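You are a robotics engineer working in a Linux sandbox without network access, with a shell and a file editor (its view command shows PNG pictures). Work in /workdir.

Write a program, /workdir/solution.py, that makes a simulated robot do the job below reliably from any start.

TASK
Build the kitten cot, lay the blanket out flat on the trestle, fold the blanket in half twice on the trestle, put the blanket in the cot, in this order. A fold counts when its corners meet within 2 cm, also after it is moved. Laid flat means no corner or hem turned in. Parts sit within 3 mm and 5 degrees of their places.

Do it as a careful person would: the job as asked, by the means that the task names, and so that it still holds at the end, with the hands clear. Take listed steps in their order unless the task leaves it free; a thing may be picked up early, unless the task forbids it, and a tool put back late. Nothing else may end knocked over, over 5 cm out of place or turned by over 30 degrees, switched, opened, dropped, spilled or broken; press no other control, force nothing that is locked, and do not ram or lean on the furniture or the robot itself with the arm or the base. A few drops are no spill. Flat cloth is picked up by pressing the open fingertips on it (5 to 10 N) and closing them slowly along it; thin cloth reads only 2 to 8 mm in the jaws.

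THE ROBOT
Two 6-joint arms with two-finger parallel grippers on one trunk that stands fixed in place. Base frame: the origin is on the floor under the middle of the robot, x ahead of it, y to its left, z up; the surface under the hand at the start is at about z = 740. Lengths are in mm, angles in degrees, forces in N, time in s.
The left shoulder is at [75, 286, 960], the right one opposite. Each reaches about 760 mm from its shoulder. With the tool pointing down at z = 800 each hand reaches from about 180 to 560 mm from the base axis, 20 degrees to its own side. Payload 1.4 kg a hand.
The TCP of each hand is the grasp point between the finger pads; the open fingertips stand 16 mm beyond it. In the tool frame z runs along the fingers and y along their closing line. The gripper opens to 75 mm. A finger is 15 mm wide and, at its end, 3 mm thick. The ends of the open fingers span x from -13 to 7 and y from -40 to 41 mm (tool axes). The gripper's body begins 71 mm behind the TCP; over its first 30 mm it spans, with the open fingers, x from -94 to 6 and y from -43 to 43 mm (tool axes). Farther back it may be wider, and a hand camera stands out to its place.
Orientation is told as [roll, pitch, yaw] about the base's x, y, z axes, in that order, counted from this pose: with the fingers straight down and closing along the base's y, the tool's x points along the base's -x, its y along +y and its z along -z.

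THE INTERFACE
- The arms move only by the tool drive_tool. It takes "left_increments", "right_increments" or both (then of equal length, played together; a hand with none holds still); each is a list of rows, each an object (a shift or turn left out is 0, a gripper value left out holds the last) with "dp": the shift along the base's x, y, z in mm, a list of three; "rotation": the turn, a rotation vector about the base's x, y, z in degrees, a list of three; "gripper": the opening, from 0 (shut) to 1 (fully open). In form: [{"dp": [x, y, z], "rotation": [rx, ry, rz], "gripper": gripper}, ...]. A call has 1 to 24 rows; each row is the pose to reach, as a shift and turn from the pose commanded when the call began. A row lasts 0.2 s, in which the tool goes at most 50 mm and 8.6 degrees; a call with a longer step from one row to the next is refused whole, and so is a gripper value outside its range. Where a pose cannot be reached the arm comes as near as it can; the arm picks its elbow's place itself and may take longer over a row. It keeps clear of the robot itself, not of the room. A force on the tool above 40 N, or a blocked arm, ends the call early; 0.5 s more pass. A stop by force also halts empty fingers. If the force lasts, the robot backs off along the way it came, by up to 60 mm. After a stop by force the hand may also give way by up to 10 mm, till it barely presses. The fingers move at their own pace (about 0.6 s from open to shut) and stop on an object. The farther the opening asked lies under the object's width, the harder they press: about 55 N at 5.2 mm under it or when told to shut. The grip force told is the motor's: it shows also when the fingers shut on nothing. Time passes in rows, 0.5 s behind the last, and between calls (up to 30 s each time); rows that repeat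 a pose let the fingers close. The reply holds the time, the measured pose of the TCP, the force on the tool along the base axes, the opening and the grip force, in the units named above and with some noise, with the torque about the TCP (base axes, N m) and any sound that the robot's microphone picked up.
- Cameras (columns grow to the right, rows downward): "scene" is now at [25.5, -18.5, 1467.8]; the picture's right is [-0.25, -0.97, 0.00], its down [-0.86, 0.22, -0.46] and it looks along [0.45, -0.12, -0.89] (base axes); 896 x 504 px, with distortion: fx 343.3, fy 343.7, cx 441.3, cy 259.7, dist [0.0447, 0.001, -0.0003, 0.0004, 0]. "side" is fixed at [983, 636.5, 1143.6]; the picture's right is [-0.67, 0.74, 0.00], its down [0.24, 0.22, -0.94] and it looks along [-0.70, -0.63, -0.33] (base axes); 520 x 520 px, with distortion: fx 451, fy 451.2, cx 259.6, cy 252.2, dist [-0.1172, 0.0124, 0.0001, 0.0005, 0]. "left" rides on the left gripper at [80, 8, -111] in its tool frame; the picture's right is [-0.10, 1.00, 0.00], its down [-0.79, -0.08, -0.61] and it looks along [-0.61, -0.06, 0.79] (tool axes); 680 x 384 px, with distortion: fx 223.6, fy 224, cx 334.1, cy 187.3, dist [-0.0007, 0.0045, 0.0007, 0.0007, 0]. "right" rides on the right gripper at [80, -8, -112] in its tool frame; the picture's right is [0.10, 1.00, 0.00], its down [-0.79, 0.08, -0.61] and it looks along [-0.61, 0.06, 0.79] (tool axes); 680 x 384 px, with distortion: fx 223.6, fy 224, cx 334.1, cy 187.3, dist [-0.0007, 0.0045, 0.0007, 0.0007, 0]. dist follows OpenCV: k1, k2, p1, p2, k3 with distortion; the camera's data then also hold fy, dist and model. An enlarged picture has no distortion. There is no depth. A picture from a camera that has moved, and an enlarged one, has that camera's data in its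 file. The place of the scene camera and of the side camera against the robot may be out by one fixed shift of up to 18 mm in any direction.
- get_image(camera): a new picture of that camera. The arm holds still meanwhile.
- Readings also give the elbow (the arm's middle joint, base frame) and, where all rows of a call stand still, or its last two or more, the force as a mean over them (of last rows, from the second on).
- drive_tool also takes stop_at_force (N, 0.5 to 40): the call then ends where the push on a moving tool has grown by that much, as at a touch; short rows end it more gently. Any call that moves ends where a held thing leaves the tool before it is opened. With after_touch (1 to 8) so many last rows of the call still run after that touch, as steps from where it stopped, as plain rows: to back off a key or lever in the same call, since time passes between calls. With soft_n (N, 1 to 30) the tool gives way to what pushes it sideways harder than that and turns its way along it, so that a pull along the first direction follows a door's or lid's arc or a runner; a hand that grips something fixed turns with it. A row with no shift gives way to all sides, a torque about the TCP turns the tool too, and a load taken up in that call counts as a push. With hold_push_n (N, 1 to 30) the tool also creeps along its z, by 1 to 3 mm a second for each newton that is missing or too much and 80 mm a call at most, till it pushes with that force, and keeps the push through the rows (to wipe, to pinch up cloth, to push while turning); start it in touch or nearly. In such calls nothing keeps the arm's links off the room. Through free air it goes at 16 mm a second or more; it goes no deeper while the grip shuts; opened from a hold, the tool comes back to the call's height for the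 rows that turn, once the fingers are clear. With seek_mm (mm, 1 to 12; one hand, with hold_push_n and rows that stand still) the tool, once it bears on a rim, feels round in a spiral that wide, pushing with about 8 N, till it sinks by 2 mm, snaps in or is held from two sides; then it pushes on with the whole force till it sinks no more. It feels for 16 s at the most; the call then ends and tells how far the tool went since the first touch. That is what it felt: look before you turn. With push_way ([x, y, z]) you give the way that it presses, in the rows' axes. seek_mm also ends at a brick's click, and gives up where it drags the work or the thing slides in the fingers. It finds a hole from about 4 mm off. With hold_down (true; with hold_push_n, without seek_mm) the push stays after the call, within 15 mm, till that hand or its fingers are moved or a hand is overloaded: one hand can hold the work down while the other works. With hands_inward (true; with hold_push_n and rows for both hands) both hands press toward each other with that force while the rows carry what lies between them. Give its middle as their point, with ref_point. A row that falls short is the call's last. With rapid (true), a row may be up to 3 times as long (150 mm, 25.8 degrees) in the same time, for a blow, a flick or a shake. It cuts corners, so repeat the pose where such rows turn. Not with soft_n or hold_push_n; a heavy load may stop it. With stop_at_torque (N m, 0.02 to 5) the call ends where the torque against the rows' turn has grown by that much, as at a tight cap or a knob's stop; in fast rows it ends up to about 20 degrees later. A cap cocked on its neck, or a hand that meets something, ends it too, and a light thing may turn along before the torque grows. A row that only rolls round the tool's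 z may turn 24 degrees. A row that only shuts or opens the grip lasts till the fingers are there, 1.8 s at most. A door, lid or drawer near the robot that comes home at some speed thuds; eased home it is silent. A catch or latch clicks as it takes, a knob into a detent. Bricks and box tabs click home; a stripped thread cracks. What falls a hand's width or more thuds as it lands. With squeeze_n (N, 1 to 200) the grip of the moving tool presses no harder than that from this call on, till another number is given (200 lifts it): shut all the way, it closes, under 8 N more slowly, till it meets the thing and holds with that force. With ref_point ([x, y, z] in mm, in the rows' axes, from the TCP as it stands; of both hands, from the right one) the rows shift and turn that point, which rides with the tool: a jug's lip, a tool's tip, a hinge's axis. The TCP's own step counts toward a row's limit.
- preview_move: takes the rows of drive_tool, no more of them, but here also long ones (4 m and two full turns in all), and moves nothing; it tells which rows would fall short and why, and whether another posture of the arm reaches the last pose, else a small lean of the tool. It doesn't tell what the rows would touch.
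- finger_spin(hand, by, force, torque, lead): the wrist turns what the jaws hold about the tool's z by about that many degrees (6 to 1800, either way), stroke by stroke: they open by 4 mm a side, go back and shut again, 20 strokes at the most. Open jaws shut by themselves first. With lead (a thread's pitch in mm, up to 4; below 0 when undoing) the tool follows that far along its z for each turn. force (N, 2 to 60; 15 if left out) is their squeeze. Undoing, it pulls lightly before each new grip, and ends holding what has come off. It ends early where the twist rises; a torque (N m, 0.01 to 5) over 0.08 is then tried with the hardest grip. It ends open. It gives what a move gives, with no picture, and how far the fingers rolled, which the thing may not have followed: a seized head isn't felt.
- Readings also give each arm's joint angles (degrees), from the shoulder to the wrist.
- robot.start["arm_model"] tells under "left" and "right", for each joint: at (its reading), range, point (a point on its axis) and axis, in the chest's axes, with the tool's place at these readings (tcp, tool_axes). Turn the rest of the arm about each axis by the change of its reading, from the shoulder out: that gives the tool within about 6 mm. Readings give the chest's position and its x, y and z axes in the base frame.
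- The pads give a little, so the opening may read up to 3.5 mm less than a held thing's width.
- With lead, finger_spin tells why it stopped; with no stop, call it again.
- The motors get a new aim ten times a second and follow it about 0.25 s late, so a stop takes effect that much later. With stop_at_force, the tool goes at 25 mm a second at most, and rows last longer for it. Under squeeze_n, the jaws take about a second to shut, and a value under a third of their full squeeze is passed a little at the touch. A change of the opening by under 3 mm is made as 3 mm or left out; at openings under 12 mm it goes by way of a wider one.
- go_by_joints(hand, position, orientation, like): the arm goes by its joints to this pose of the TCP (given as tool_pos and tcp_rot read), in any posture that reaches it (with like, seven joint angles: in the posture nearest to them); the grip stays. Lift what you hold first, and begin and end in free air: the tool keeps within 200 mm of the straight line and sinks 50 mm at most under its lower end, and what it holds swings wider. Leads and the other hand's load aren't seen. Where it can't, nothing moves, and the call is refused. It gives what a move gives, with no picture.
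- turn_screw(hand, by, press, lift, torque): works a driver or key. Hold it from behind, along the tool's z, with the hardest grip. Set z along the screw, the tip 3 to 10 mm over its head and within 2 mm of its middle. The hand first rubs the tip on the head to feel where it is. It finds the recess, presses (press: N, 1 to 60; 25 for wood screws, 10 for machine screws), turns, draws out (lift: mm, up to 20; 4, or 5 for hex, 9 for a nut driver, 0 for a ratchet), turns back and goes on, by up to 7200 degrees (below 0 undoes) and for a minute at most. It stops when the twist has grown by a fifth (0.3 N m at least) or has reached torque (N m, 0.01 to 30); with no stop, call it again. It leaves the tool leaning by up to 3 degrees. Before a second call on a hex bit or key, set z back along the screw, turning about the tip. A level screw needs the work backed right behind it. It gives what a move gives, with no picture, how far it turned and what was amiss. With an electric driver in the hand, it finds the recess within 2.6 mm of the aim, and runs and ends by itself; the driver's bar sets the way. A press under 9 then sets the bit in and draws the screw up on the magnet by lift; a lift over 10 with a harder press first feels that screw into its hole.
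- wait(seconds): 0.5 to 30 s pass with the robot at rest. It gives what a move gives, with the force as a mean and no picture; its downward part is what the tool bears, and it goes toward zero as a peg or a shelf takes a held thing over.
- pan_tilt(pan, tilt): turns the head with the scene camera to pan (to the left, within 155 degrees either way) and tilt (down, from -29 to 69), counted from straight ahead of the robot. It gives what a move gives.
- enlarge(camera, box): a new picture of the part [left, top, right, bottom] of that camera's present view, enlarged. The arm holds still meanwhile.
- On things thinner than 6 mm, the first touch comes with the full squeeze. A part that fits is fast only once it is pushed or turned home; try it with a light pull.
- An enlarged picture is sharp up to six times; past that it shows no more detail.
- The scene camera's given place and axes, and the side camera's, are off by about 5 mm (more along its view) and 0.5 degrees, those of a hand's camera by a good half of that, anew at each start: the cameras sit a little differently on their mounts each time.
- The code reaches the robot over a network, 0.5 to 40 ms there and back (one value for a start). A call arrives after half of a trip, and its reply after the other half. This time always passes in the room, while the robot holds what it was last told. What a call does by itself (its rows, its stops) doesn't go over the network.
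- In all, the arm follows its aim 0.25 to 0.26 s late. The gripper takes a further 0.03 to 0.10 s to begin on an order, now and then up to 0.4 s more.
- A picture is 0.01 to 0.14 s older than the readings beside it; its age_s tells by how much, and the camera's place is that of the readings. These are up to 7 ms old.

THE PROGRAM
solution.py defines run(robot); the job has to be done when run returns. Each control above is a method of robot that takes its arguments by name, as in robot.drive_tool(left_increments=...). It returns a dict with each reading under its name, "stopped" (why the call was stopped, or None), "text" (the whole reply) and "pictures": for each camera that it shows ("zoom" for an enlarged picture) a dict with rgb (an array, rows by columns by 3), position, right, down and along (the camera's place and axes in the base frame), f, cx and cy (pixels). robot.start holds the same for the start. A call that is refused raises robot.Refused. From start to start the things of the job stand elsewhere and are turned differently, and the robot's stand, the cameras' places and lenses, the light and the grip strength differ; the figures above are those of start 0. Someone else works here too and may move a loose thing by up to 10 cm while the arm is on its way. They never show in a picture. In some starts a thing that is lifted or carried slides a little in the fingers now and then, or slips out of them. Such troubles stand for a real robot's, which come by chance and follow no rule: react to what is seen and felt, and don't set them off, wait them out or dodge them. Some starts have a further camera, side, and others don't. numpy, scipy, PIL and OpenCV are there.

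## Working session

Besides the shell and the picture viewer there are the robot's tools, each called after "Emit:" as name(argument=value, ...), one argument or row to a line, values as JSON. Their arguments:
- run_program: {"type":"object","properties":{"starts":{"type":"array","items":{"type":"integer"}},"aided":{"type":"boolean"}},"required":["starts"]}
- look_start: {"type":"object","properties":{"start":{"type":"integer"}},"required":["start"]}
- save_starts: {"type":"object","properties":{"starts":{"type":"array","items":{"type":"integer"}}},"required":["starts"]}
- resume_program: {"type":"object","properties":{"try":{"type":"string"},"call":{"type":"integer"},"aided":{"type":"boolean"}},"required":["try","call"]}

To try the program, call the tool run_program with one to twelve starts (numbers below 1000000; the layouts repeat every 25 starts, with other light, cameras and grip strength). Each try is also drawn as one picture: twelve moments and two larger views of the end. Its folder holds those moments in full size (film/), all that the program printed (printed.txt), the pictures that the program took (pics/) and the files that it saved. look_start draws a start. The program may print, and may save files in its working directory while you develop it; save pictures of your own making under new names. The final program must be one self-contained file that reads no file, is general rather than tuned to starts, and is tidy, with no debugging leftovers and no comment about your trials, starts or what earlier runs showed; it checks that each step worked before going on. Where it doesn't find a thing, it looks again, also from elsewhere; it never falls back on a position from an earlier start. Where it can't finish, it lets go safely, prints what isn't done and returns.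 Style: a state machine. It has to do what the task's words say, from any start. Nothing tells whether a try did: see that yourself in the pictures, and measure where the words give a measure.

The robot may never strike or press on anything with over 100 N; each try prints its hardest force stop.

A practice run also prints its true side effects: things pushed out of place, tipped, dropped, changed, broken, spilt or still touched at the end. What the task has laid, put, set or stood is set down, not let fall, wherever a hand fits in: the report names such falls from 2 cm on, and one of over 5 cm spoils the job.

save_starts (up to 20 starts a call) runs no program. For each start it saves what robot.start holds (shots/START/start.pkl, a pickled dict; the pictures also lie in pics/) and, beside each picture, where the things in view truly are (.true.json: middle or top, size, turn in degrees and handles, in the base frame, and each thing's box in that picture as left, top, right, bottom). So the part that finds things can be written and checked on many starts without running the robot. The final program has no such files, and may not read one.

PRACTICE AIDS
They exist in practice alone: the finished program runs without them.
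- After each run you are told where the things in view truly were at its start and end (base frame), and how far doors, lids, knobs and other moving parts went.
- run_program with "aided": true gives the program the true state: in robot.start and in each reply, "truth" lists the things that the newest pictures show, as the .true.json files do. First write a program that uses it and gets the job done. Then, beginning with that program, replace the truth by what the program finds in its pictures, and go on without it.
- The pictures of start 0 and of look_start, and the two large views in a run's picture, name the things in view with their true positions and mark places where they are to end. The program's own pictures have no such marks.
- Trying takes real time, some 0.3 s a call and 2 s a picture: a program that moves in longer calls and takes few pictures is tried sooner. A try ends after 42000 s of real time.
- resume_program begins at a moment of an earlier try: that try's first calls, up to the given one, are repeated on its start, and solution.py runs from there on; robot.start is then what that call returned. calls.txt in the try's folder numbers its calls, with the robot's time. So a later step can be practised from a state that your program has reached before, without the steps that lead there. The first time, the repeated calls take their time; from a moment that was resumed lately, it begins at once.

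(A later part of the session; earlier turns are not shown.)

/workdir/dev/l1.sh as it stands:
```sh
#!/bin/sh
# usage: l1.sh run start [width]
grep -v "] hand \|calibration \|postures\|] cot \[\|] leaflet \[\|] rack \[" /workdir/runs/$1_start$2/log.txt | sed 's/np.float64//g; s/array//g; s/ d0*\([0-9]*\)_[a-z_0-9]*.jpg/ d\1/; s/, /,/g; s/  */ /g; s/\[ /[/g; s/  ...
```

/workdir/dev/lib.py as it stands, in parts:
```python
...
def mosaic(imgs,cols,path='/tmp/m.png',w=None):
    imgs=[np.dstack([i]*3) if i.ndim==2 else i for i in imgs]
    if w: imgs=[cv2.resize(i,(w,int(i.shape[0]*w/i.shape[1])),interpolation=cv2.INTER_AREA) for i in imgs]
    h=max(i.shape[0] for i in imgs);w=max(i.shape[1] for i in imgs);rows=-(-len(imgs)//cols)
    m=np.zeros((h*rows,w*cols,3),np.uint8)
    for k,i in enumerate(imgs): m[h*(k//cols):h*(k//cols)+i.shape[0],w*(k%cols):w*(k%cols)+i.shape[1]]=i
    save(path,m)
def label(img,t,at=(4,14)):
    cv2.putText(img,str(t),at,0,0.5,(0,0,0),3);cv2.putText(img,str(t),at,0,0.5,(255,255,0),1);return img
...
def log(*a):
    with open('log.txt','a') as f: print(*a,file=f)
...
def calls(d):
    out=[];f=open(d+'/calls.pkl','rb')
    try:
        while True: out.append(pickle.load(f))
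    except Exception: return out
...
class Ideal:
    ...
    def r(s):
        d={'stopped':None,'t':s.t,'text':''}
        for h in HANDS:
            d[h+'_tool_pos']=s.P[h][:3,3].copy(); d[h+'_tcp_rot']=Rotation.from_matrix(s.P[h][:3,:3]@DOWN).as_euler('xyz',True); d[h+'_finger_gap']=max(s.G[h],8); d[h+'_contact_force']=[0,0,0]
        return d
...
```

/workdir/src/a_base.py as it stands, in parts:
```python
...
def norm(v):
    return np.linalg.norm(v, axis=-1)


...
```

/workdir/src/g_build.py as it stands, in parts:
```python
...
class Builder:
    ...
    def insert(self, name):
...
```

```bash
cd /workdir; cat dev/pics.py; ls runs/055_start9/d*blanket*.jpg | wc -l; python3 - <<'E'
import sys; sys.path.insert(0,'dev')
from lib import *
fs=sorted(glob.glob('runs/055_start9/d*blanket*.jpg'))[:30]
mosaic([label(cv2.resize(np.array(Image.open(f)),(330,230),interpolation=cv2.INTER_AREA),f[-15:-12]) for f in fs],6,'/tmp/m.jpg')
E
```

```text
# usage: pics.py run starts kinds cols width [first last]
import sys; sys.path.insert(0,'/workdir/dev')
from lib import *
run,starts,kinds,cols,w=sys.argv[1:6]; fs=[]
for s in starts.split(','):
    f=sorted(x for k in kinds.split(',') for x in glob.glob(f'/workdir/runs/{run}_start{s}/d*_{k}.jpg'))
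    fs+=f[slice(*[int(x) if x!='-' else None for x in sys.argv[6:8]])] if len(sys.argv)>6 else f
w=int(w); ims=[]
for f in fs:
    i=np.array(Image.open(f)); k=min(w/i.shape[1],w*.5625/i.shape[0]); ims.append(label(cv2.resize(i,None,fx=k,fy=k,interpolation=cv2.INTER_AREA),f.split('start')[1][:-4]))
mosaic(ims,int(cols))
70
```

View /tmp/m.jpg

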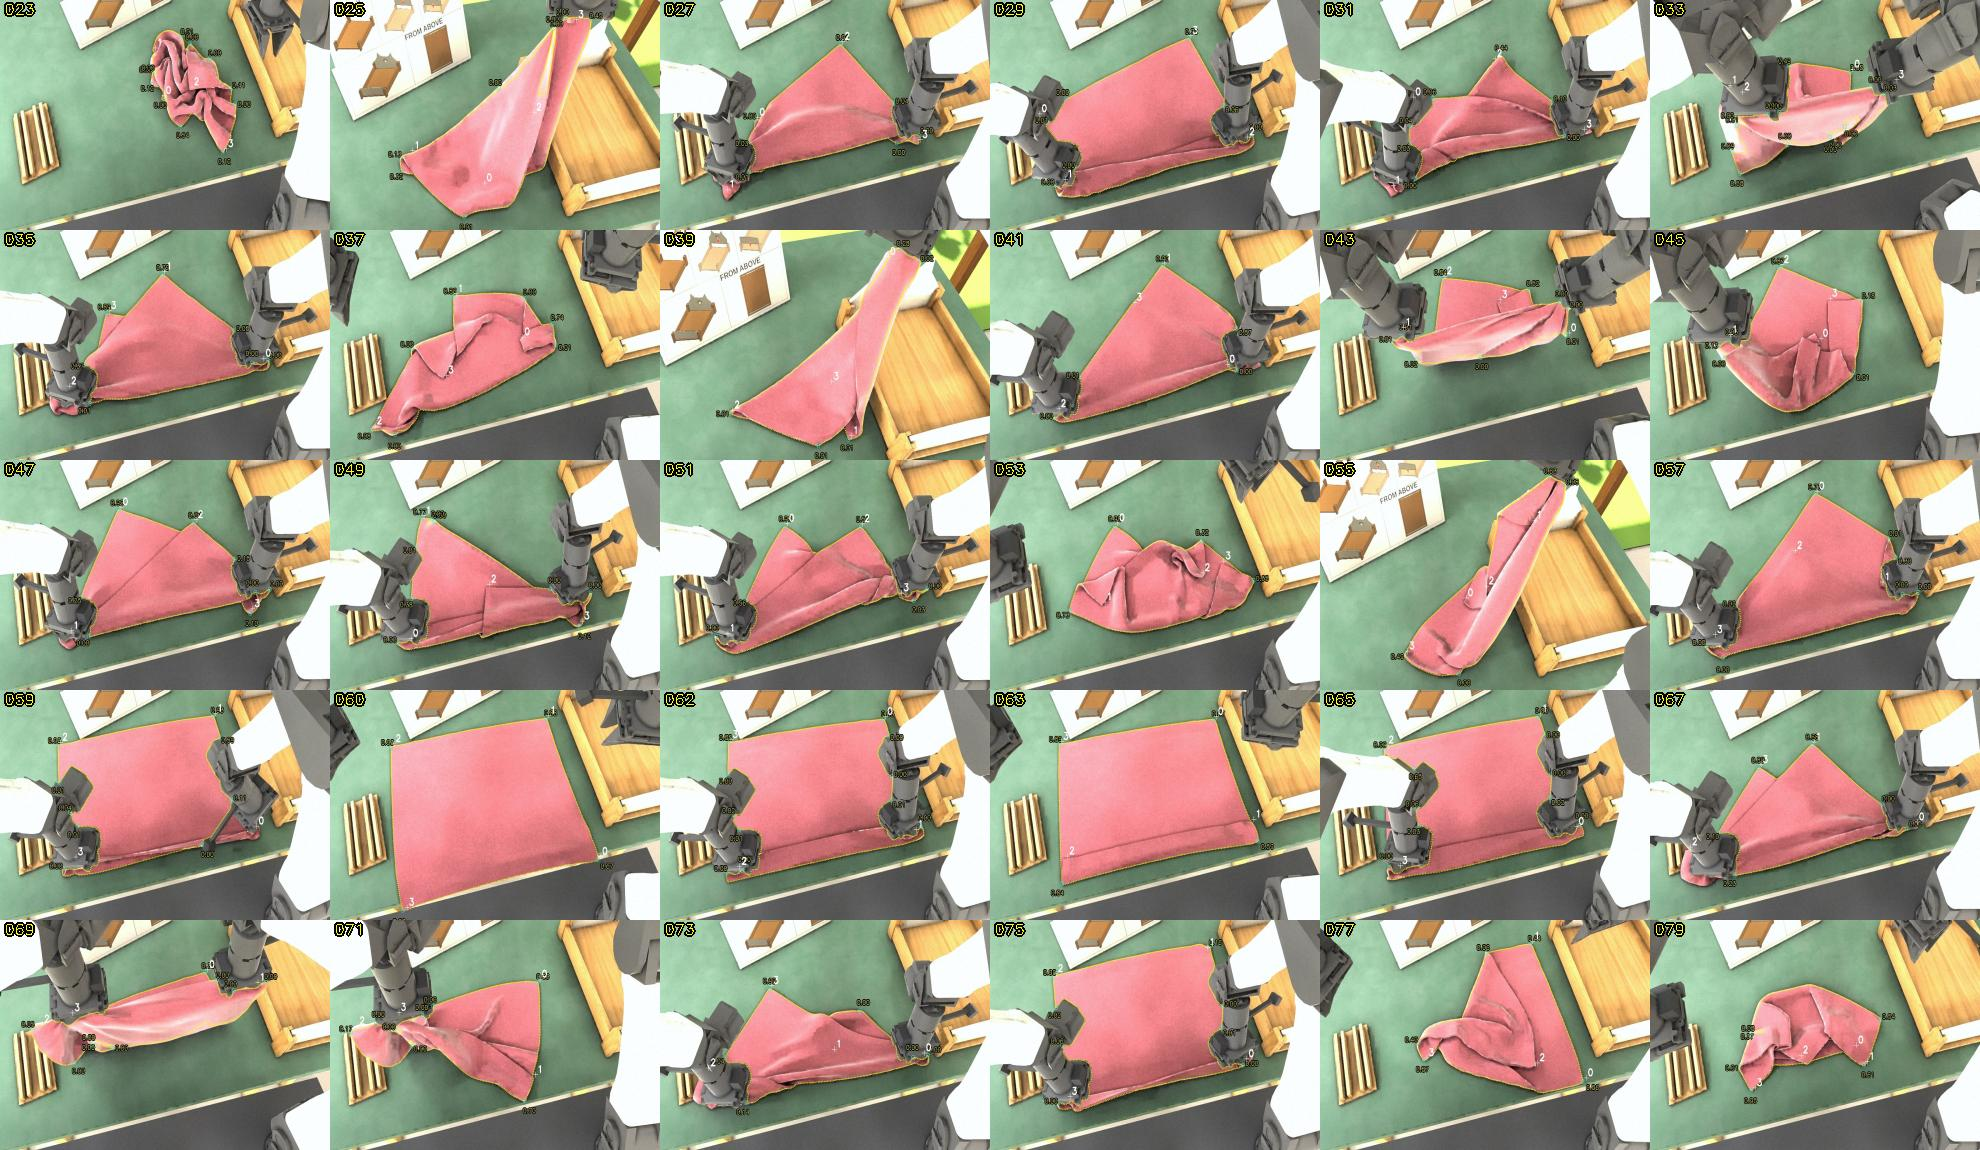

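```bash
cd /workdir; sh dev/l1.sh 055 9 170 | grep -v "pressed\|checkpoint\|laid\|misfit" | sed 's/\[44,16,8,0.5,0,12,5\]//' | awk '/STATE SPREAD/{f=1} f' | head -64
```

```text
142 206s STATE SPREAD 
143 206s blanket 0.23 TRUE [[401,-138,743],[542,-142,745],[389,-215,781],[243,-272,744]] 0.22 d23
148 221s pinched  [('r',3.8,([-15, 5, 45]))] CORNER [[-4,8,-10]] d24
155 235s blanket 0.66 TRUE [[353,-235,743],[469,-62,744],[482,-418,778],[429,-382,1094]] 0.28 d25
161 255s pinched  [('l',7.2,([-7,14,37]))] CORNER [[0,11,-34]] d26
166 263s taut 637.28 602.82 
170 274s blanket 0.40 TRUE [[384,58,743],[241,148,743],[546,-235,743],[243,-368,747]] 0.45 d27
170 274s trade right {'right': (0.12095202148841898),'left': (0.3184323236979282)} [536.6 -225.3 744.] 0.94 
176 287s pinched  [('r',3.5,([15,-2,40]))] CORNER [[-7,5,1]] d28
179 293s taut 533.89 499.27 
183 304s blanket 0.61 TRUE [[416,190,749],[257,127,745],[249,-361,752],[552,-299,743]] 0.68 d29
183 304s trade right {'right': (0.9371472387504146),'left': (0.1592161618489641)} [545.1 -287.8 744.] 0.79 
189 322s pinched  [('r',3.8,([11,-7,39]))] CORNER [[-8,8,1]] d30
194 330s taut 652.72 615.41 
198 342s blanket 0.32 TRUE [[438,65,743],[247,133,742],[497,-196,743],[262,-386,753]] 0.40 d31
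198 342s trade left {'right': (0.7920170828901775),'left': (0.07960808092448204)} [504.4 -213.5 744.] 0.44 
204 355s pinched  [('l',3.0,([9, 0,36]))] CORNER [[-12,-33,0]] d32
205 360s taut 350.00 292.92 
209 370s blanket 0.28 TRUE [[450,-272,743],[478,102,743],[308,38,997],[268,-260,1002]] 0.40 d33
209 370s trade right {'right': (0.39600854144508874),'left': (0.43937938799352466)} [442.9 -261.1 744.] 0.88 
215 387s pinched  [('r',3.5,([5,-11, 39]))] CORNER [[-10,-1,3]] d34
222 397s taut 625.55 599.18 
226 408s blanket 0.44 TRUE [[263,-384,755],[557,-177,743],[303,137,759],[470,15,749]] 0.49 d35
226 408s trade left {'right': (0.884326020160181),'left': (0.21968969399676233)} [466.2 24.1 744.] 0.89 
232 420s pinched  [('l',2.8,([12, 5,38]))] CORNER [[0,3,17]] d36
TROUBLE no long edge of the blanket was found [('spread',132),('spread',317),('lay_out',307)]
236 432s STATE SPREAD 
238 435s blanket 0.43 TRUE [[349,-208,760],[513,-43,743],[228,191,783],[304,15,755]] 0.42 d37
243 448s pinched  [('r',3.2,([6,-10, 42]))] CORNER [[44,-54,-24]] d38
250 462s blanket 0.51 TRUE [[481,-397,1054],[323,-346,743],[434,-67,750],[453,-342,747]] 0.20 d39
255 477s pinched  [('l',6.5,([1,14,40]))] CORNER [[5,4,6]] d40
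260 485s taut 605.36 571.40 
264 496s blanket 0.49 TRUE [[268,-314,743],[579,-215,743],[257,140,759],[476,-95,743]] 0.53 d41
264 496s trade left {'right': (0.7351759990955765),'left': (0.005668402090026411)} [571. -206.2 744.] 0.90 
270 511s pinched  [('l',2.2,([8,11,34]))] CORNER [[-27,13,-13]] d42
273 518s taut 430.00 391.79 
277 528s blanket 0.35 TRUE [[261,-287,923],[322,61,961],[568,-48,743],[459,-202,748]] 0.38 d43
277 528s trade right {'right': (0.36758799954778826),'left': (0.8965118827204406)} [473.7 -297.9 744.] 0.52 
283 540s pinched  [('r',0.0,([8,-10, 39]))] CORNER [[46,-55,-31]] d44
285 542s blanket 0.48 TRUE [[363,-149,748],[312,69,956],[601,-76,743],[463,-204,748]] 0.48 d45
290 555s pinched  [('r',6.8,([5,-12, 39]))] CORNER [[32,-52,-25]] d46
296 564s taut 630.26 599.92 
300 575s blanket 0.48 TRUE [[568,-34,743],[273,134,755],[481,-260,743],[225,-334,760]] 0.51 d47
300 575s trade left {'right': (0.5196529089423482),'left': (0.4482559413602203)} [559.9 -24.4 744.] 0.95 
306 588s pinched  [('l',2.5,([8, 7,37]))] CORNER [[-3,16,-3]] d48
309 594s taut 524.09 489.96 
313 606s blanket 0.37 TRUE [[254,112,751],[556,53,745],[329,-107,754],[199,-319,768]] 0.41 d49
313 606s trade left {'right': (0.2598264544711741),'left': (0.95275962324623)} [550.8 60.1 744.] 0.77 
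319 619s pinched  [('l',2.8,([10, 5,37]))] CORNER [[-1,7,22]] d50
323 626s taut 613.03 586.75 
327 637s blanket 0.38 TRUE [[510,-46,748],[264,140,772],[465,-277,743],[269,-326,742]] 0.42 d51
327 637s trade right {'right': (0.12991322723558704),'left': (0.7738925012979693)} [457.5 -267. 744.] 0.57 
333 649s pinched  [('r',3.8,([10,-5,39]))] CORNER [[-8,5,0]] d52
TROUBLE no long edge of the blanket was found [('spread',132),('spread',317),('lay_out',307)]
337 660s STATE SPREAD 
339 663s blanket 0.42 TRUE [[510,-47,749],[312,17,755],[317,-253,778],[346,-331,748]] 0.41 d53
344 677s pinched  [('r',2.8,([-2, 0,39]))] CORNER [[-66,39,-24]] d54
353 697s blanket 0.53 TRUE [[455,-288,756],[431,-387,1012],[482,-363,746],[353,-94,765]] 0.24 d55
359 710s pinched  [('l',2.8,([0,15,39]))] CORNER [[6,10,32]] d56
364 719s taut 596.19 571.38 
368 730s blanket 0.57 TRUE [[590,-194,743],[296,-309,749],[425,-86,743],[258,143,786]] 0.60 d57
368 730s trade right {'right': 0,'left': (0.4853882664059339)} [581.8 -184.1 744.] 0.73 
375 746s pinched  [('r',3.5,([11, 0,35]))] CORNER [[-4,7,2]] d58
378 752s taut 536.85 491.00 
```

```bash
cd /workdir; cat > /tmp/a.py <<'E'
import glob,re,sys,numpy as np
for d in sorted(glob.glob(f'runs/{sys.argv[1]}_start*'),key=lambda d:int(d.split('start')[1])):
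    span=0; out=[]; gaps={}; seq=[]
    for l in open(d+'/log.txt'):
        m=re.search(r'\] spot \[\s*([-\d.]+)\s+([-\d.]+).*\] \S+ \S+ (\d+)',l)
        if m: sx,ru=float(m[1]),int(m[3])
        if '] pinched' in l:
            for h,g in re.findall(r"\('([lr])', ([\d.]+)",l): gaps[h]=float(g)
            ds=[int(np.linalg.norm(eval(x)[0])) for x in re.findall(r'CORNER (\[\[.*?\]\])',l)]
            seq.append('+'.join(f"{h}{float(g):.0f}/{k}" for (h,g),k in zip(re.findall(r"\('([lr])', ([\d.]+)",l),ds)))
        m=re.search(r'\] taut \S+ (\S+)',l)
        if m: span=float(m[1]); seq.append(f'<{span:.0f}>')
        if 'STATE SPREAD' in l: seq.append('|')
        if 'STATE FOLD_ONCE' in l: break
        m=re.search(r'\] blanket \S+ TRUE (\[\[.*\]\]) (\S+)',l)
        if m and span:
            C=np.array(eval(m[1])); C=C[np.argsort(C[:,0])]
            if 460<span<505 and float(m[2])>0.75: out.append((int(span),(C[2:,0]-(sx+190+ru)).astype(int).tolist(),(C[:2,0]).tolist()))
            seq[-1]+=m[2][1:]
            span=0
    print(d[14:],sx,ru,out)
    if len(sys.argv)>2: print('      ',' '.join(seq)[:900])
E
python3 /tmp/a.py 055 1 | sed 's/, /,/g'; grep -h "misfit" runs/055_start{0,7,9,10}/log.txt | cut -d']' -f2- | cut -c1-90 | head -30
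```

```text
0 409.8 20 [(474,[-109,-33],[239,268]),(468,[-96,-69],[246,249]),(483,[-84,-69],[242,251]),(479,[-88,-45],[246,259]),(479,[-67,-56],[244,245]),(483,[-56,-48],[251,253])]
       | r7/74 l4/33 <491>.28 | r4/4 l7/20 <491>.38 | l4/35+r4/105 <484>.65 l3/50 <563>.56 l5/6 <516>.39 r2/31 <351>.51 r0/42 r3/18 <662>.38 l2/9 | l4/6 r7/11 <606>.47 l4/15 <355> |.37 r8/110 l4/21 <484>.38 r4/13 <474>.84 | l4/14+r4/12 <469>.83 | l6/13+r6/11 <484>.83 | l5/10+r4/22 <480>.86 | l4/9+r4/12 <480>.85 | l4/15+r7/22 <484>.86 |
1 433.7 35 [(493,[-71,-22],[261,298]),(474,[-42,-35],[277,277])]
       | r6/38 l4/9 <591>.50 l4/20 <493>.90 | l3/8+r6/18 <474>.91 |
2 475.4 50 [(479,[-58,-45],[311,338]),(482,[-97,-49],[326,346]),(482,[-37,-26],[314,327])]
       | r6/15 l2/8 <634>.44 r5/33 <326>.32 | l2/8 r4/5 <634>.51 r4/9 <479>.90 r4/21 <648>.54 l5/13 <483>.84 | l4/37 r5/3 <625>.41 l5/9 <483>.98 |
4 417.4 45 [(500,[-116,-18],[258,264]),(496,[-55,-17],[265,265]),(495,[-55,-42],[258,271])]
       | r5/13 l2/10 <652>.49 l4/12 <500>.92 l4/10 <649>.51 r4/16 <496>.96 l4/14 <637>.54 r5/16 | l4/20 r4/26 <637>.51 r5/19 <495>.90 | | | r4/188 l4/46 <433>.33 r5/15 <299>.51 r0/52 r4/11 <607>.56 l4/14 <459>.82 r5/44 <605>.51 r2/24 | r5/82 l5/14 <503>.34 r5/10 <484>.45 r5/6 <654>.37 r4/57 <502>.26 r4/19 <633>.20 l3/33 | r12/87 | r12/90 | r5/77 | r8/21 | r8/11 | r10/23 | r13/79 | r9/44 l4/21 <560>.48 r3/20 <496>.42 r2/9 <647>.38 r4/25 <493>.27 r3/36 <626>.19
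5 411.3 50 [(495,[-187,-29],[257,269]),(490,[-52,-20],[256,264])]
       | r5/26 l6/39 <569>.52 r3/2 <507>.77 r4/5 <609>.45 l2/10 <348>.54 l2/88 <626>.52 r3/11 | l6/63 r4/14 <524>.44 r5/13 <357>.37 r0/156 r3/16 <598>.38 l5/7 <381>.63 r0/52 r7/11 <639>.54 r5/108 | l6/96 r3/7 <483>.34 l4/26 <402>.57 r3/50 <598>.53 l3/19 <398> |.23 r12/23 | r9/48 | r8/25 | r3/53 l4/5 <525>.46 r3/10 <496>.76 r3/10 <649>.41 l3/3 <491>.97 |
7 440.0 50 [(474,[-32,-31],[282,293]),(466,[-72,-66],[288,289]),(475,[-47,-30],[285,291]),(471,[-63,-39],[295,295])]
       | l8/63 r5/35 <512>.40 r4/9 <460>.32 r3/1 <570>.48 r4/2 <453>.32 r3/15 <592>.23 r4/41 | r3/4 l3/5 <648>.52 l3/11 <457>.92 | l3/2+r8/1 <475>.93 | l3/7+r4/6 <466>.87 | l4/4+r4/8 <476>.94 | l4/13+r0/48 r3/5 <472>.90 |
9 404.6 5 [(491,[-16,-14],[249,267]),(481,[-33,-11],[244,254]),(477,[-23,-20],[251,256]),(484,[-30,-18],[246,255]),(461,[-41,-33],[272,282])]
       | r4/13 l7/35 <603>.45 r4/8 <499>.68 r4/11 <615>.40 l3/35 <293>.40 r4/10 <599>.49 l3/17 | r3/73 l6/8 <571>.53 l2/32 <392>.38 r0/78 r7/65 <600>.51 l2/16 <490>.41 l3/23 <587>.42 r4/9 | r3/80 l3/34 <571>.60 r4/8 <491>.88 | l2/17+r4/8 <481>.88 | l3/12+r4/12 <478>.89 l7/80 <545>.50 r4/10 <428>.39 r0/48 r4/10 <565>.44 l4/13 <484>.90 r3/38 | l4/8+r6/11 | r12/60 l8/1 <479>.22 | r4/111 l8/5 <531>.43 l3/11 <538>.38 l6/14 <525>.28 l2/7 <571>.24 | r4/49 l4/20 <579>.53 l2/16 <472>.56 l3/127 <507>.44 r4/9 <393>.41 l4/50 <456>.61 r4/19 | l4/9+r6/29 <546>.74 | r8/111 l7/17 <513>.47 l3/13 <548>.39 l4/8 <515>.26 l4/12 <533>.21 | r4/38 l4/8 <599>.51 l2/15 <484>.73 r4/27 <346>.54 l0/44 l4/9 <634>.45 l3/11 <439>.64 r6/128 | l2/13 r4/13 <593>.43 l3/19 <411>.49 r3/48 <645>.51 l2/15 <462>.78 r4/16 <646>.50 l4/18 | r12/137
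10 406.5 10 [(497,[-8,7],[254,254]),(477,[-57,-56],[247,262]),(478,[-33,-20],[249,254]),(492,[-20,0],[250,251])]
       | l7/80 r3/7 <538>.50 l4/4 <497>.95 | l2/13+r4/6 <477>.84 | l6/2+r3/21 <478>.90 | l2/9 r5/35 <645>.51 r4/4 <487>.32 r4/30 <584>.28 | l6/2 r2/5 <635>.48 l5/4 <493>.93 |
11 471.9 45 []
       | r7/53 | r6/64 l6/6 <588>.53 r2/5 <519>.88 l3/16 <636>.47 l5/12 <495>.38 r2/6 <657>.54 l2/10 | r7/123 | r11/39 | r11/60 | r13/45 | r8/44 | r9/45 | r11/53 | r9/67 | r8/101 | r12/103 | r0/98 r10/74 | r7/52 l4/5 <555>.42 r2/16 <352>.29
13 420.9 15 [(496,[-23,-13],[274,276]),(493,[-19,-9],[270,271])]
       | r7/12 l9/17 <517>.45 r2/15 <517>.37 r4/68 <516>.24 | r4/9 l6/6 <631>.50 r2/17 <496>.94 | l2/11+r4/13 <493>.89 |
14 420.9 15 []
       
19 410.8 15 [(468,[-35,-31],[249,260]),(478,[-59,-24],[254,258]),(477,[-81,-27],[256,258]),(487,[-34,2],[247,265])]
       | r7/5 l4/3 <628>.53 r3/17 <469>.88 | l3/4+r7/4 <479>.87 | l4/3+r3/19 <478>.88 r3/27 <320>.53 r3/18 <652>.44 r4/11 <457>.60 r4/12 <655>.45 l2/9 | r4/84 l4/11 <557>.45 r2/9 <487>.92 |
 misfit [389.3 513.5 385.9 493.2] 27.24 [10.3  8.2 35.8  2.9] 
 misfit [370.8 510.7 377.  519.8] 13.87 [ 4.6  1.  15.9  9.5] 
 misfit [371.6 518.5 377.6 512.3] 8.65 [7.6 3.1 7.4 1.2] 
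 misfit [392.6 513.4 375.1 518.8] 14.43 [ 8.1  8.  16.3  2.3] 
 misfit [378.8 512.  372.6 517.3] 9.85 [ 5.5 10.   3.8  8.4] 
 misfit [387.2 515.  380.9 519.3] 5.78 [4.2 6.  6.8 0.2] 
 misfit [387.2 515.  380.9 519.3] 5.78 [4.2 6.  6.8 0.2] 
 misfit [387.1 515.3 380.9 519.2] 5.81 [4.2 6.1 6.9 0.2] 
 misfit [387.2 515.1 380.9 519.1] 5.76 [4.1 6.1 6.8 0.1] 
 misfit [387.2 515.2 380.9 519.2] 5.79 [4.1 6.1 6.8 0.2] 
 misfit [387.2 515.2 380.8 519.2] 5.56 [4.4 6.3 6.9 1. ] 
 misfit [387.1 515.4 380.9 519.1] 5.77 [4.  6.2 6.9 0.2] 
 misfit [385.6 514.4 394.9 505.5] 11.04 [ 6.1  4.2 12.3 11.5] 
 misfit [383.5 510.  396.9 513.5] 13.85 [ 1.9  8.   8.3 11.6] 
 misfit [345.2 516.7 347.7 511. ] 8.37 [5.3 6.3 6.9 1.1] 
 misfit [390.6 513.  395.3 517.4] 9.02 [ 3.4  6.8  6.6 12.8] 
 misfit [397.8 514.7 391.  511.7] 10.89 [2.6 8.9 9.1 3.8] 
 misfit [397.8 514.7 391.  511.7] 10.89 [2.6 8.9 9.1 3.8] 
 misfit [196.1 537.5 198.7 517.2] 17.94 [ 3.5  4.6 22.5  4.8] 
 misfit [204.6 288.8 228.5 259.9] 26.36 [ 2.6  0.7 31.3 11.7] 
 misfit [384.2 512.3 393.  514. ] 9.45 [ 1.3  5.6  6.7 11.9] 
 misfit [343.2 515.4 349.  514.4] 9.99 [5.2 5.7 7.2 2. ] 
 misfit [385.7 513.4 393.3 517.2] 12.11 [ 2.1  2.9  6.7 15.2] 
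 misfit [339.3 514.8 324.8 516.8] 8.93 [5.6 4.9 6.5 0.8] 
 misfit [387.  515.4 396.9 518.3] 10.17 [ 1.8  7.4  9.9 13.6] 
 misfit [387.1 508.9 399.7 514.5] 9.11 [ 1.   7.  10.   5.4] 
 misfit [387.1 508.9 399.7 514.5] 9.11 [ 1.   7.  10.   5.4] 
 misfit [199.2 532.  192.3 510.2] 10.27 [ 2.8  4.3 11.5  1.5] 
 misfit [207.5 267.  202.  260.3] 8.44 [11.5  9.9  8.6  8.8] 
```

```bash
cd /workdir; cat > /tmp/b.py <<'E'
import sys; sys.path.insert(0,'dev')
from lib import *
good=[];bad=[]
for d in sorted(glob.glob('runs/055_start*')):
    span=0; prev=None; tr=None
    for l in open(d+'/log.txt'):
        m=re.search(r'\] taut \S+ (\S+)',l)
        if m: span=float(m[1])
        m=re.search(r'\] trade (\w+)',l)
        if m: tr=m[1]
        if 'STATE' in l: prev=None
        m=re.search(r'\] blanket (\S+) TRUE (\[\[.*\]\]) (\S+) (\S+)',l)
        if m and span:
            cur=(span,float(m[3]),d+'/'+m[4],m[1])
            if prev and prev[0]>585 and 450<span<515: (good if cur[1]>.8 else bad).append((prev,cur,tr))
            prev=cur; span=0
print(len(good),len(bad),[g[1][3] for g in good],[(g[1][3],g[1][1]) for g in bad])
ims=[]
for p,c,tr in bad+good[:9]:
    for x in (p,c): ims.append(label(cv2.resize(np.array(Image.open(x[2])),(300,190),interpolation=cv2.INTER_AREA),x[2][14:-12]+' '+tr[0]+' %d'%x[0]))
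mosaic(ims,6,'/tmp/m.jpg')
E
python3 /tmp/b.py
```

```text
13 9 ['0.77', '0.83', '0.79', '0.78', '0.83', '0.70', '0.85', '0.81', '0.74', '0.68', '0.66', '0.86', '0.75'] [('0.26', 0.32), ('0.28', 0.38), ('0.51', 0.6), ('0.22', 0.26), ('0.19', 0.27), ('0.61', 0.68), ('0.37', 0.41), ('0.62', 0.73), ('0.52', 0.78)]
```

View /tmp/m.jpg

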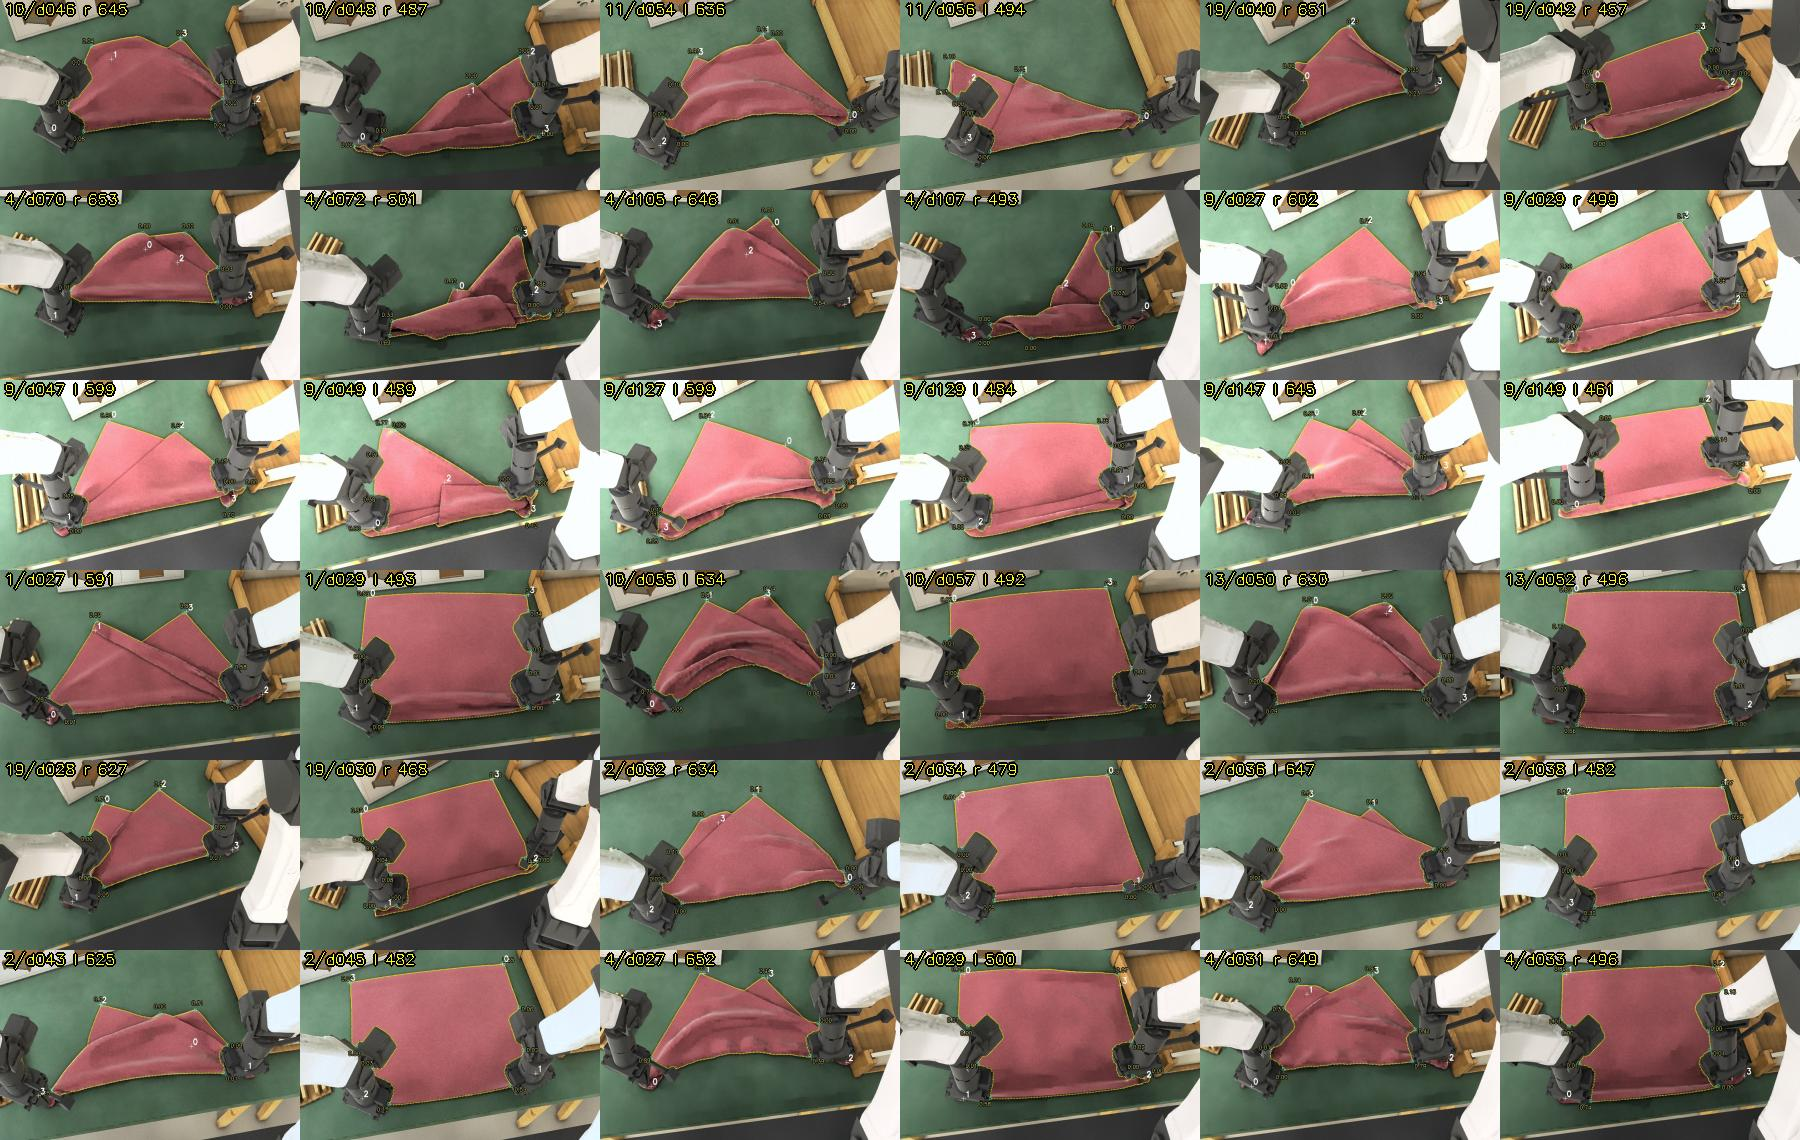

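```bash
cd /workdir; sh dev/l1.sh 055 5 200 | awk '/STATE FOLD_ONCE/{f=1} f' | grep -v "checkpoint\|misfit\|TROUBLE\|zoom" | head -30; python3 - <<'E'
import sys; sys.path.insert(0,'dev')
from lib import *
C=calls('runs/055_start5')
for c in C:
    if 535<c[0]<566 and c[1]!='enlarge': r=c[3]; print(c[0],c[1][:5],len(c[2].get('right_increments',[])),r['right_tool_pos'],r['right_contact_force'],r['right_finger_gap'],bool(r['stopped']))
E
sh dev/l1.sh 055 14 180 | grep -v "checkpoint\|STATE" | grep -B9 -A8 -m1 TROUBLE
```

```text
541 1173s STATE FOLD_ONCE 
541 1173s fold {'left': 1,'right': -1} {'left': ([487. ,199.3,740.]),'right': ([454.1,-309.4, 740.])} 
 # 542 drive_tool 1179.3 ['stops so far: 1,the hardest at 40 N','stopped in row 24 (right hand): the force on the tool passed its limit at 40 N (the readings are from after the stop); the commanded po
 # 543 go_by_joints 1180.0 ['stops so far: 1,the hardest at 40 N']
543 1180s stand left True ((0.22360679774991543),(0.10000000000000746)) 
 # 544 go_by_joints 1180.7 ['stops so far: 1,the hardest at 40 N']
544 1180s stand right True ((0.0999999999999659),(0.0)) 
 # 545 drive_tool 1182.6 ['stops so far: 1,the hardest at 40 N']
 # 546 drive_tool 1184.5 ['stops so far: 1,the hardest at 40 N']
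546 1184s STATE FOLD_ONCE 
 # 547 drive_tool 1186.9 ['stops so far: 1,the hardest at 40 N']
548 1186s blanket 1.03 TRUE [[599,-318,743],[212,-294,751],[235,213,750],[628,197,743]] 1.00 d84
548 1186s fold {'left': 1,'right': -1} {'left': ([487. ,199.4,740.]),'right': ([454.1,-309.5, 740.])} 
 # 549 drive_tool 1190.5 ['stops so far: 1,the hardest at 40 N']
 # 550 drive_tool 1191.4 ['stops so far: 2,the hardest at 56 N','stopped in row 2 (right hand): the force on the tool passed its limit at 56 N (the readings are from after the stop); the commanded pos
 # 551 go_by_joints 1192.1 ['stops so far: 2,the hardest at 56 N']
551 1192s stand left True ((0.0),(0.0)) 
 # 552 go_by_joints 1192.8 ['stops so far: 2,the hardest at 56 N']
552 1192s stand right True ((1.4798648586948804),(0.2591037264985307)) 
 # 553 drive_tool 1194.9 ['stops so far: 2,the hardest at 56 N']
 # 554 drive_tool 1196.8 ['stops so far: 2,the hardest at 56 N']
554 1196s STATE FOLD_ONCE 
 # 555 drive_tool 1199.4 ['stops so far: 2,the hardest at 56 N']
556 1199s blanket 1.03 TRUE [[599,-318,743],[212,-294,751],[235,213,750],[628,197,743]] 1.00 d85
556 1199s fold {'left': 1,'right': -1} {'left': ([486.9,199.4,740.]),'right': ([454.1,-309.5, 740.])} 
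 # 557 drive_tool 1203.0 ['stops so far: 2,the hardest at 56 N']
 # 558 drive_tool 1203.9 ['stops so far: 3,the hardest at 65 N','stopped in row 2 (right hand): the force on the tool passed its limit at 65 N (the readings are from after the stop); the commanded pos
 # 559 go_by_joints 1204.6 ['stops so far: 3,the hardest at 65 N']
559 1204s stand left True ((0.5385164807134462),(0.14142134726242456)) 
 # 560 go_by_joints 1205.3 ['stops so far: 3,the hardest at 65 N']
536 drive 24 [372.4, -285.1, 894.0] [3.3, 1.9, 0.4] 2.6 False
537 drive 10 [262.0, -288.1, 766.1] [2.7, 1.8, 2.6] 2.6 False
539 drive 13 [242.2, -298.8, 874.2] [-0.5, -0.6, -1.5] 29.4 False
540 drive 10 [324.6, -315.4, 1009.4] [-1.2, 1.3, -1.1] 29.4 False
542 drive 24 [220.3, -290.7, 803.9] [0.4, 0.9, 0.1] 57.4 True
543 go_by 0 [220.3, -290.7, 803.9] [0.6, -0.8, -0.1] 57.4 False
544 go_by 0 [220.3, -290.6, 803.9] [-0.3, -0.1, -0.1] 57.4 False
545 drive 0 [220.3, -290.6, 803.9] [0.4, -0.3, 0.7] 57.4 False
546 drive 6 [218.3, -289.8, 845.0] [-1.1, 0.3, -2.6] 39.6 False
547 drive 9 [285.3, -285.3, 1001.8] [-2.6, 0.1, -3.2] 39.6 False
549 drive 12 [224.0, -283.9, 799.7] [-5.7, 0.7, 27.6] 57.1 False
550 drive 5 [224.6, -281.0, 805.0] [-0.1, -0.1, 3.2] 57.4 True
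551 go_by 0 [225.7, -282.3, 803.8] [-0.9, -0.9, 2.9] 57.4 False
552 go_by 0 [225.0, -281.6, 804.9] [1.2, -0.8, -0.9] 57.4 False
553 drive 0 [225.0, -281.8, 804.8] [-1.2, -1.0, 0.4] 57.4 False
554 drive 6 [223.5, -281.2, 845.0] [-0.2, 0.4, -1.6] 39.6 False
555 drive 10 [285.1, -285.1, 999.8] [0.2, 0.1, -0.8] 39.6 False
557 drive 12 [225.8, -282.3, 800.2] [-5.7, 0.5, 25.2] 57.1 False
558 drive 5 [224.3, -277.9, 806.7] [-0.6, 0.0, 2.3] 57.4 True
559 go_by 0 [226.4, -280.3, 803.9] [-0.4, 0.2, 3.7] 57.4 False
560 go_by 0 [226.3, -280.2, 804.4] [0.8, -1.7, -0.7] 57.4 False
561 drive 0 [226.2, -280.3, 804.3] [-0.2, 0.2, -0.1] 57.4 False
562 drive 6 [224.2, -280.2, 844.0] [0.4, 0.1, -2.1] 39.6 False
563 drive 10 [285.5, -284.2, 1000.8] [1.2, -1.7, -0.2] 39.6 False
565 drive 12 [226.4, -280.3, 803.9] [-1.1, -0.2, 3.1] 57.4 True
77 113s reach 0.02 
77 113s fetch footboard left 6.46 [-120. -0. 22.] [0.2 0. -1.] 
79 118s board footboard 1.00 [-0.2 -0.3 0.] [0.1 -0.1 0.1] ERR [0.6 8.1 1.8] -0.39 d12
81 122s took left 8.40 [0.5 -0.8 0.4] 
83 123s board footboard 1.00 [-0. 0.3 -1.] [-0.1 0.2 0.4] ERR [-0.3 9.1 1.2] -0.36 d13
83 123s meeting 4.22 [455.6 -53.3 869.8] [0.2 -1. -0.] [-0.2 -0. 1.] [75. 0. 40.] [-0.2 0. -1.] 
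85 129s board footboard 0.11 [-3.9 -1.9 -23.4] [-0.1 -11.8 -0.4] ERR [-3.4 -11.1 58.9] -9.54 d14
88 134s board footboard 0.05 [-4.5 0.1 -21.7] [-0.1 -11.3 0.2] ERR [-4.1 -10. 60.6] -8.53 d15
92 138s took right 0.00 [-0.2 0.8 0.6] 
TROUBLE the other hand missed the footboard [('pass_board',90),('pass_on',269)]
95 143s meeting 4.20 [426.5 -86.8 881.9] [0.1 -1. -0.] [-0.2 -0. 1.] [75. 0. 40.] [-0.2 0. -1.] 
98 149s board footboard 0.32 [10. -5.5 -65.2] [-0.6 15.3 -0.8] ERR [28.1 -4.7 17.2] -5.29 d16
101 154s board footboard 0.35 [5.8 -5.7 -69.1] [-0.6 17.5 -0.7] ERR [24.9 -4.8 13.8] -4.78 d17
105 158s took right 0.00 [-0.5 -0.8 1.5] 
TROUBLE the other hand missed the footboard [('pass_board',90),('pass_on',269)]
108 163s meeting 4.04 [415.6 -199.9 970.2] [0.4 -0.9 0.2] [-0.8 -0.2 0.6] [75. 0. 40.] [-0.2 0. -1.] 
111 170s board footboard 0.03 [0.3 -0.2 4.5] [-0. 1. 0.] ERR [48.4 -69.9 77.8] -27.01 d18
114 175s board footboard 0.02 [1.1 -1.6 36.9] [-0.1 -6.1 -0.1] ERR [58.4 -102.2 96.6] -37.87 d19
```

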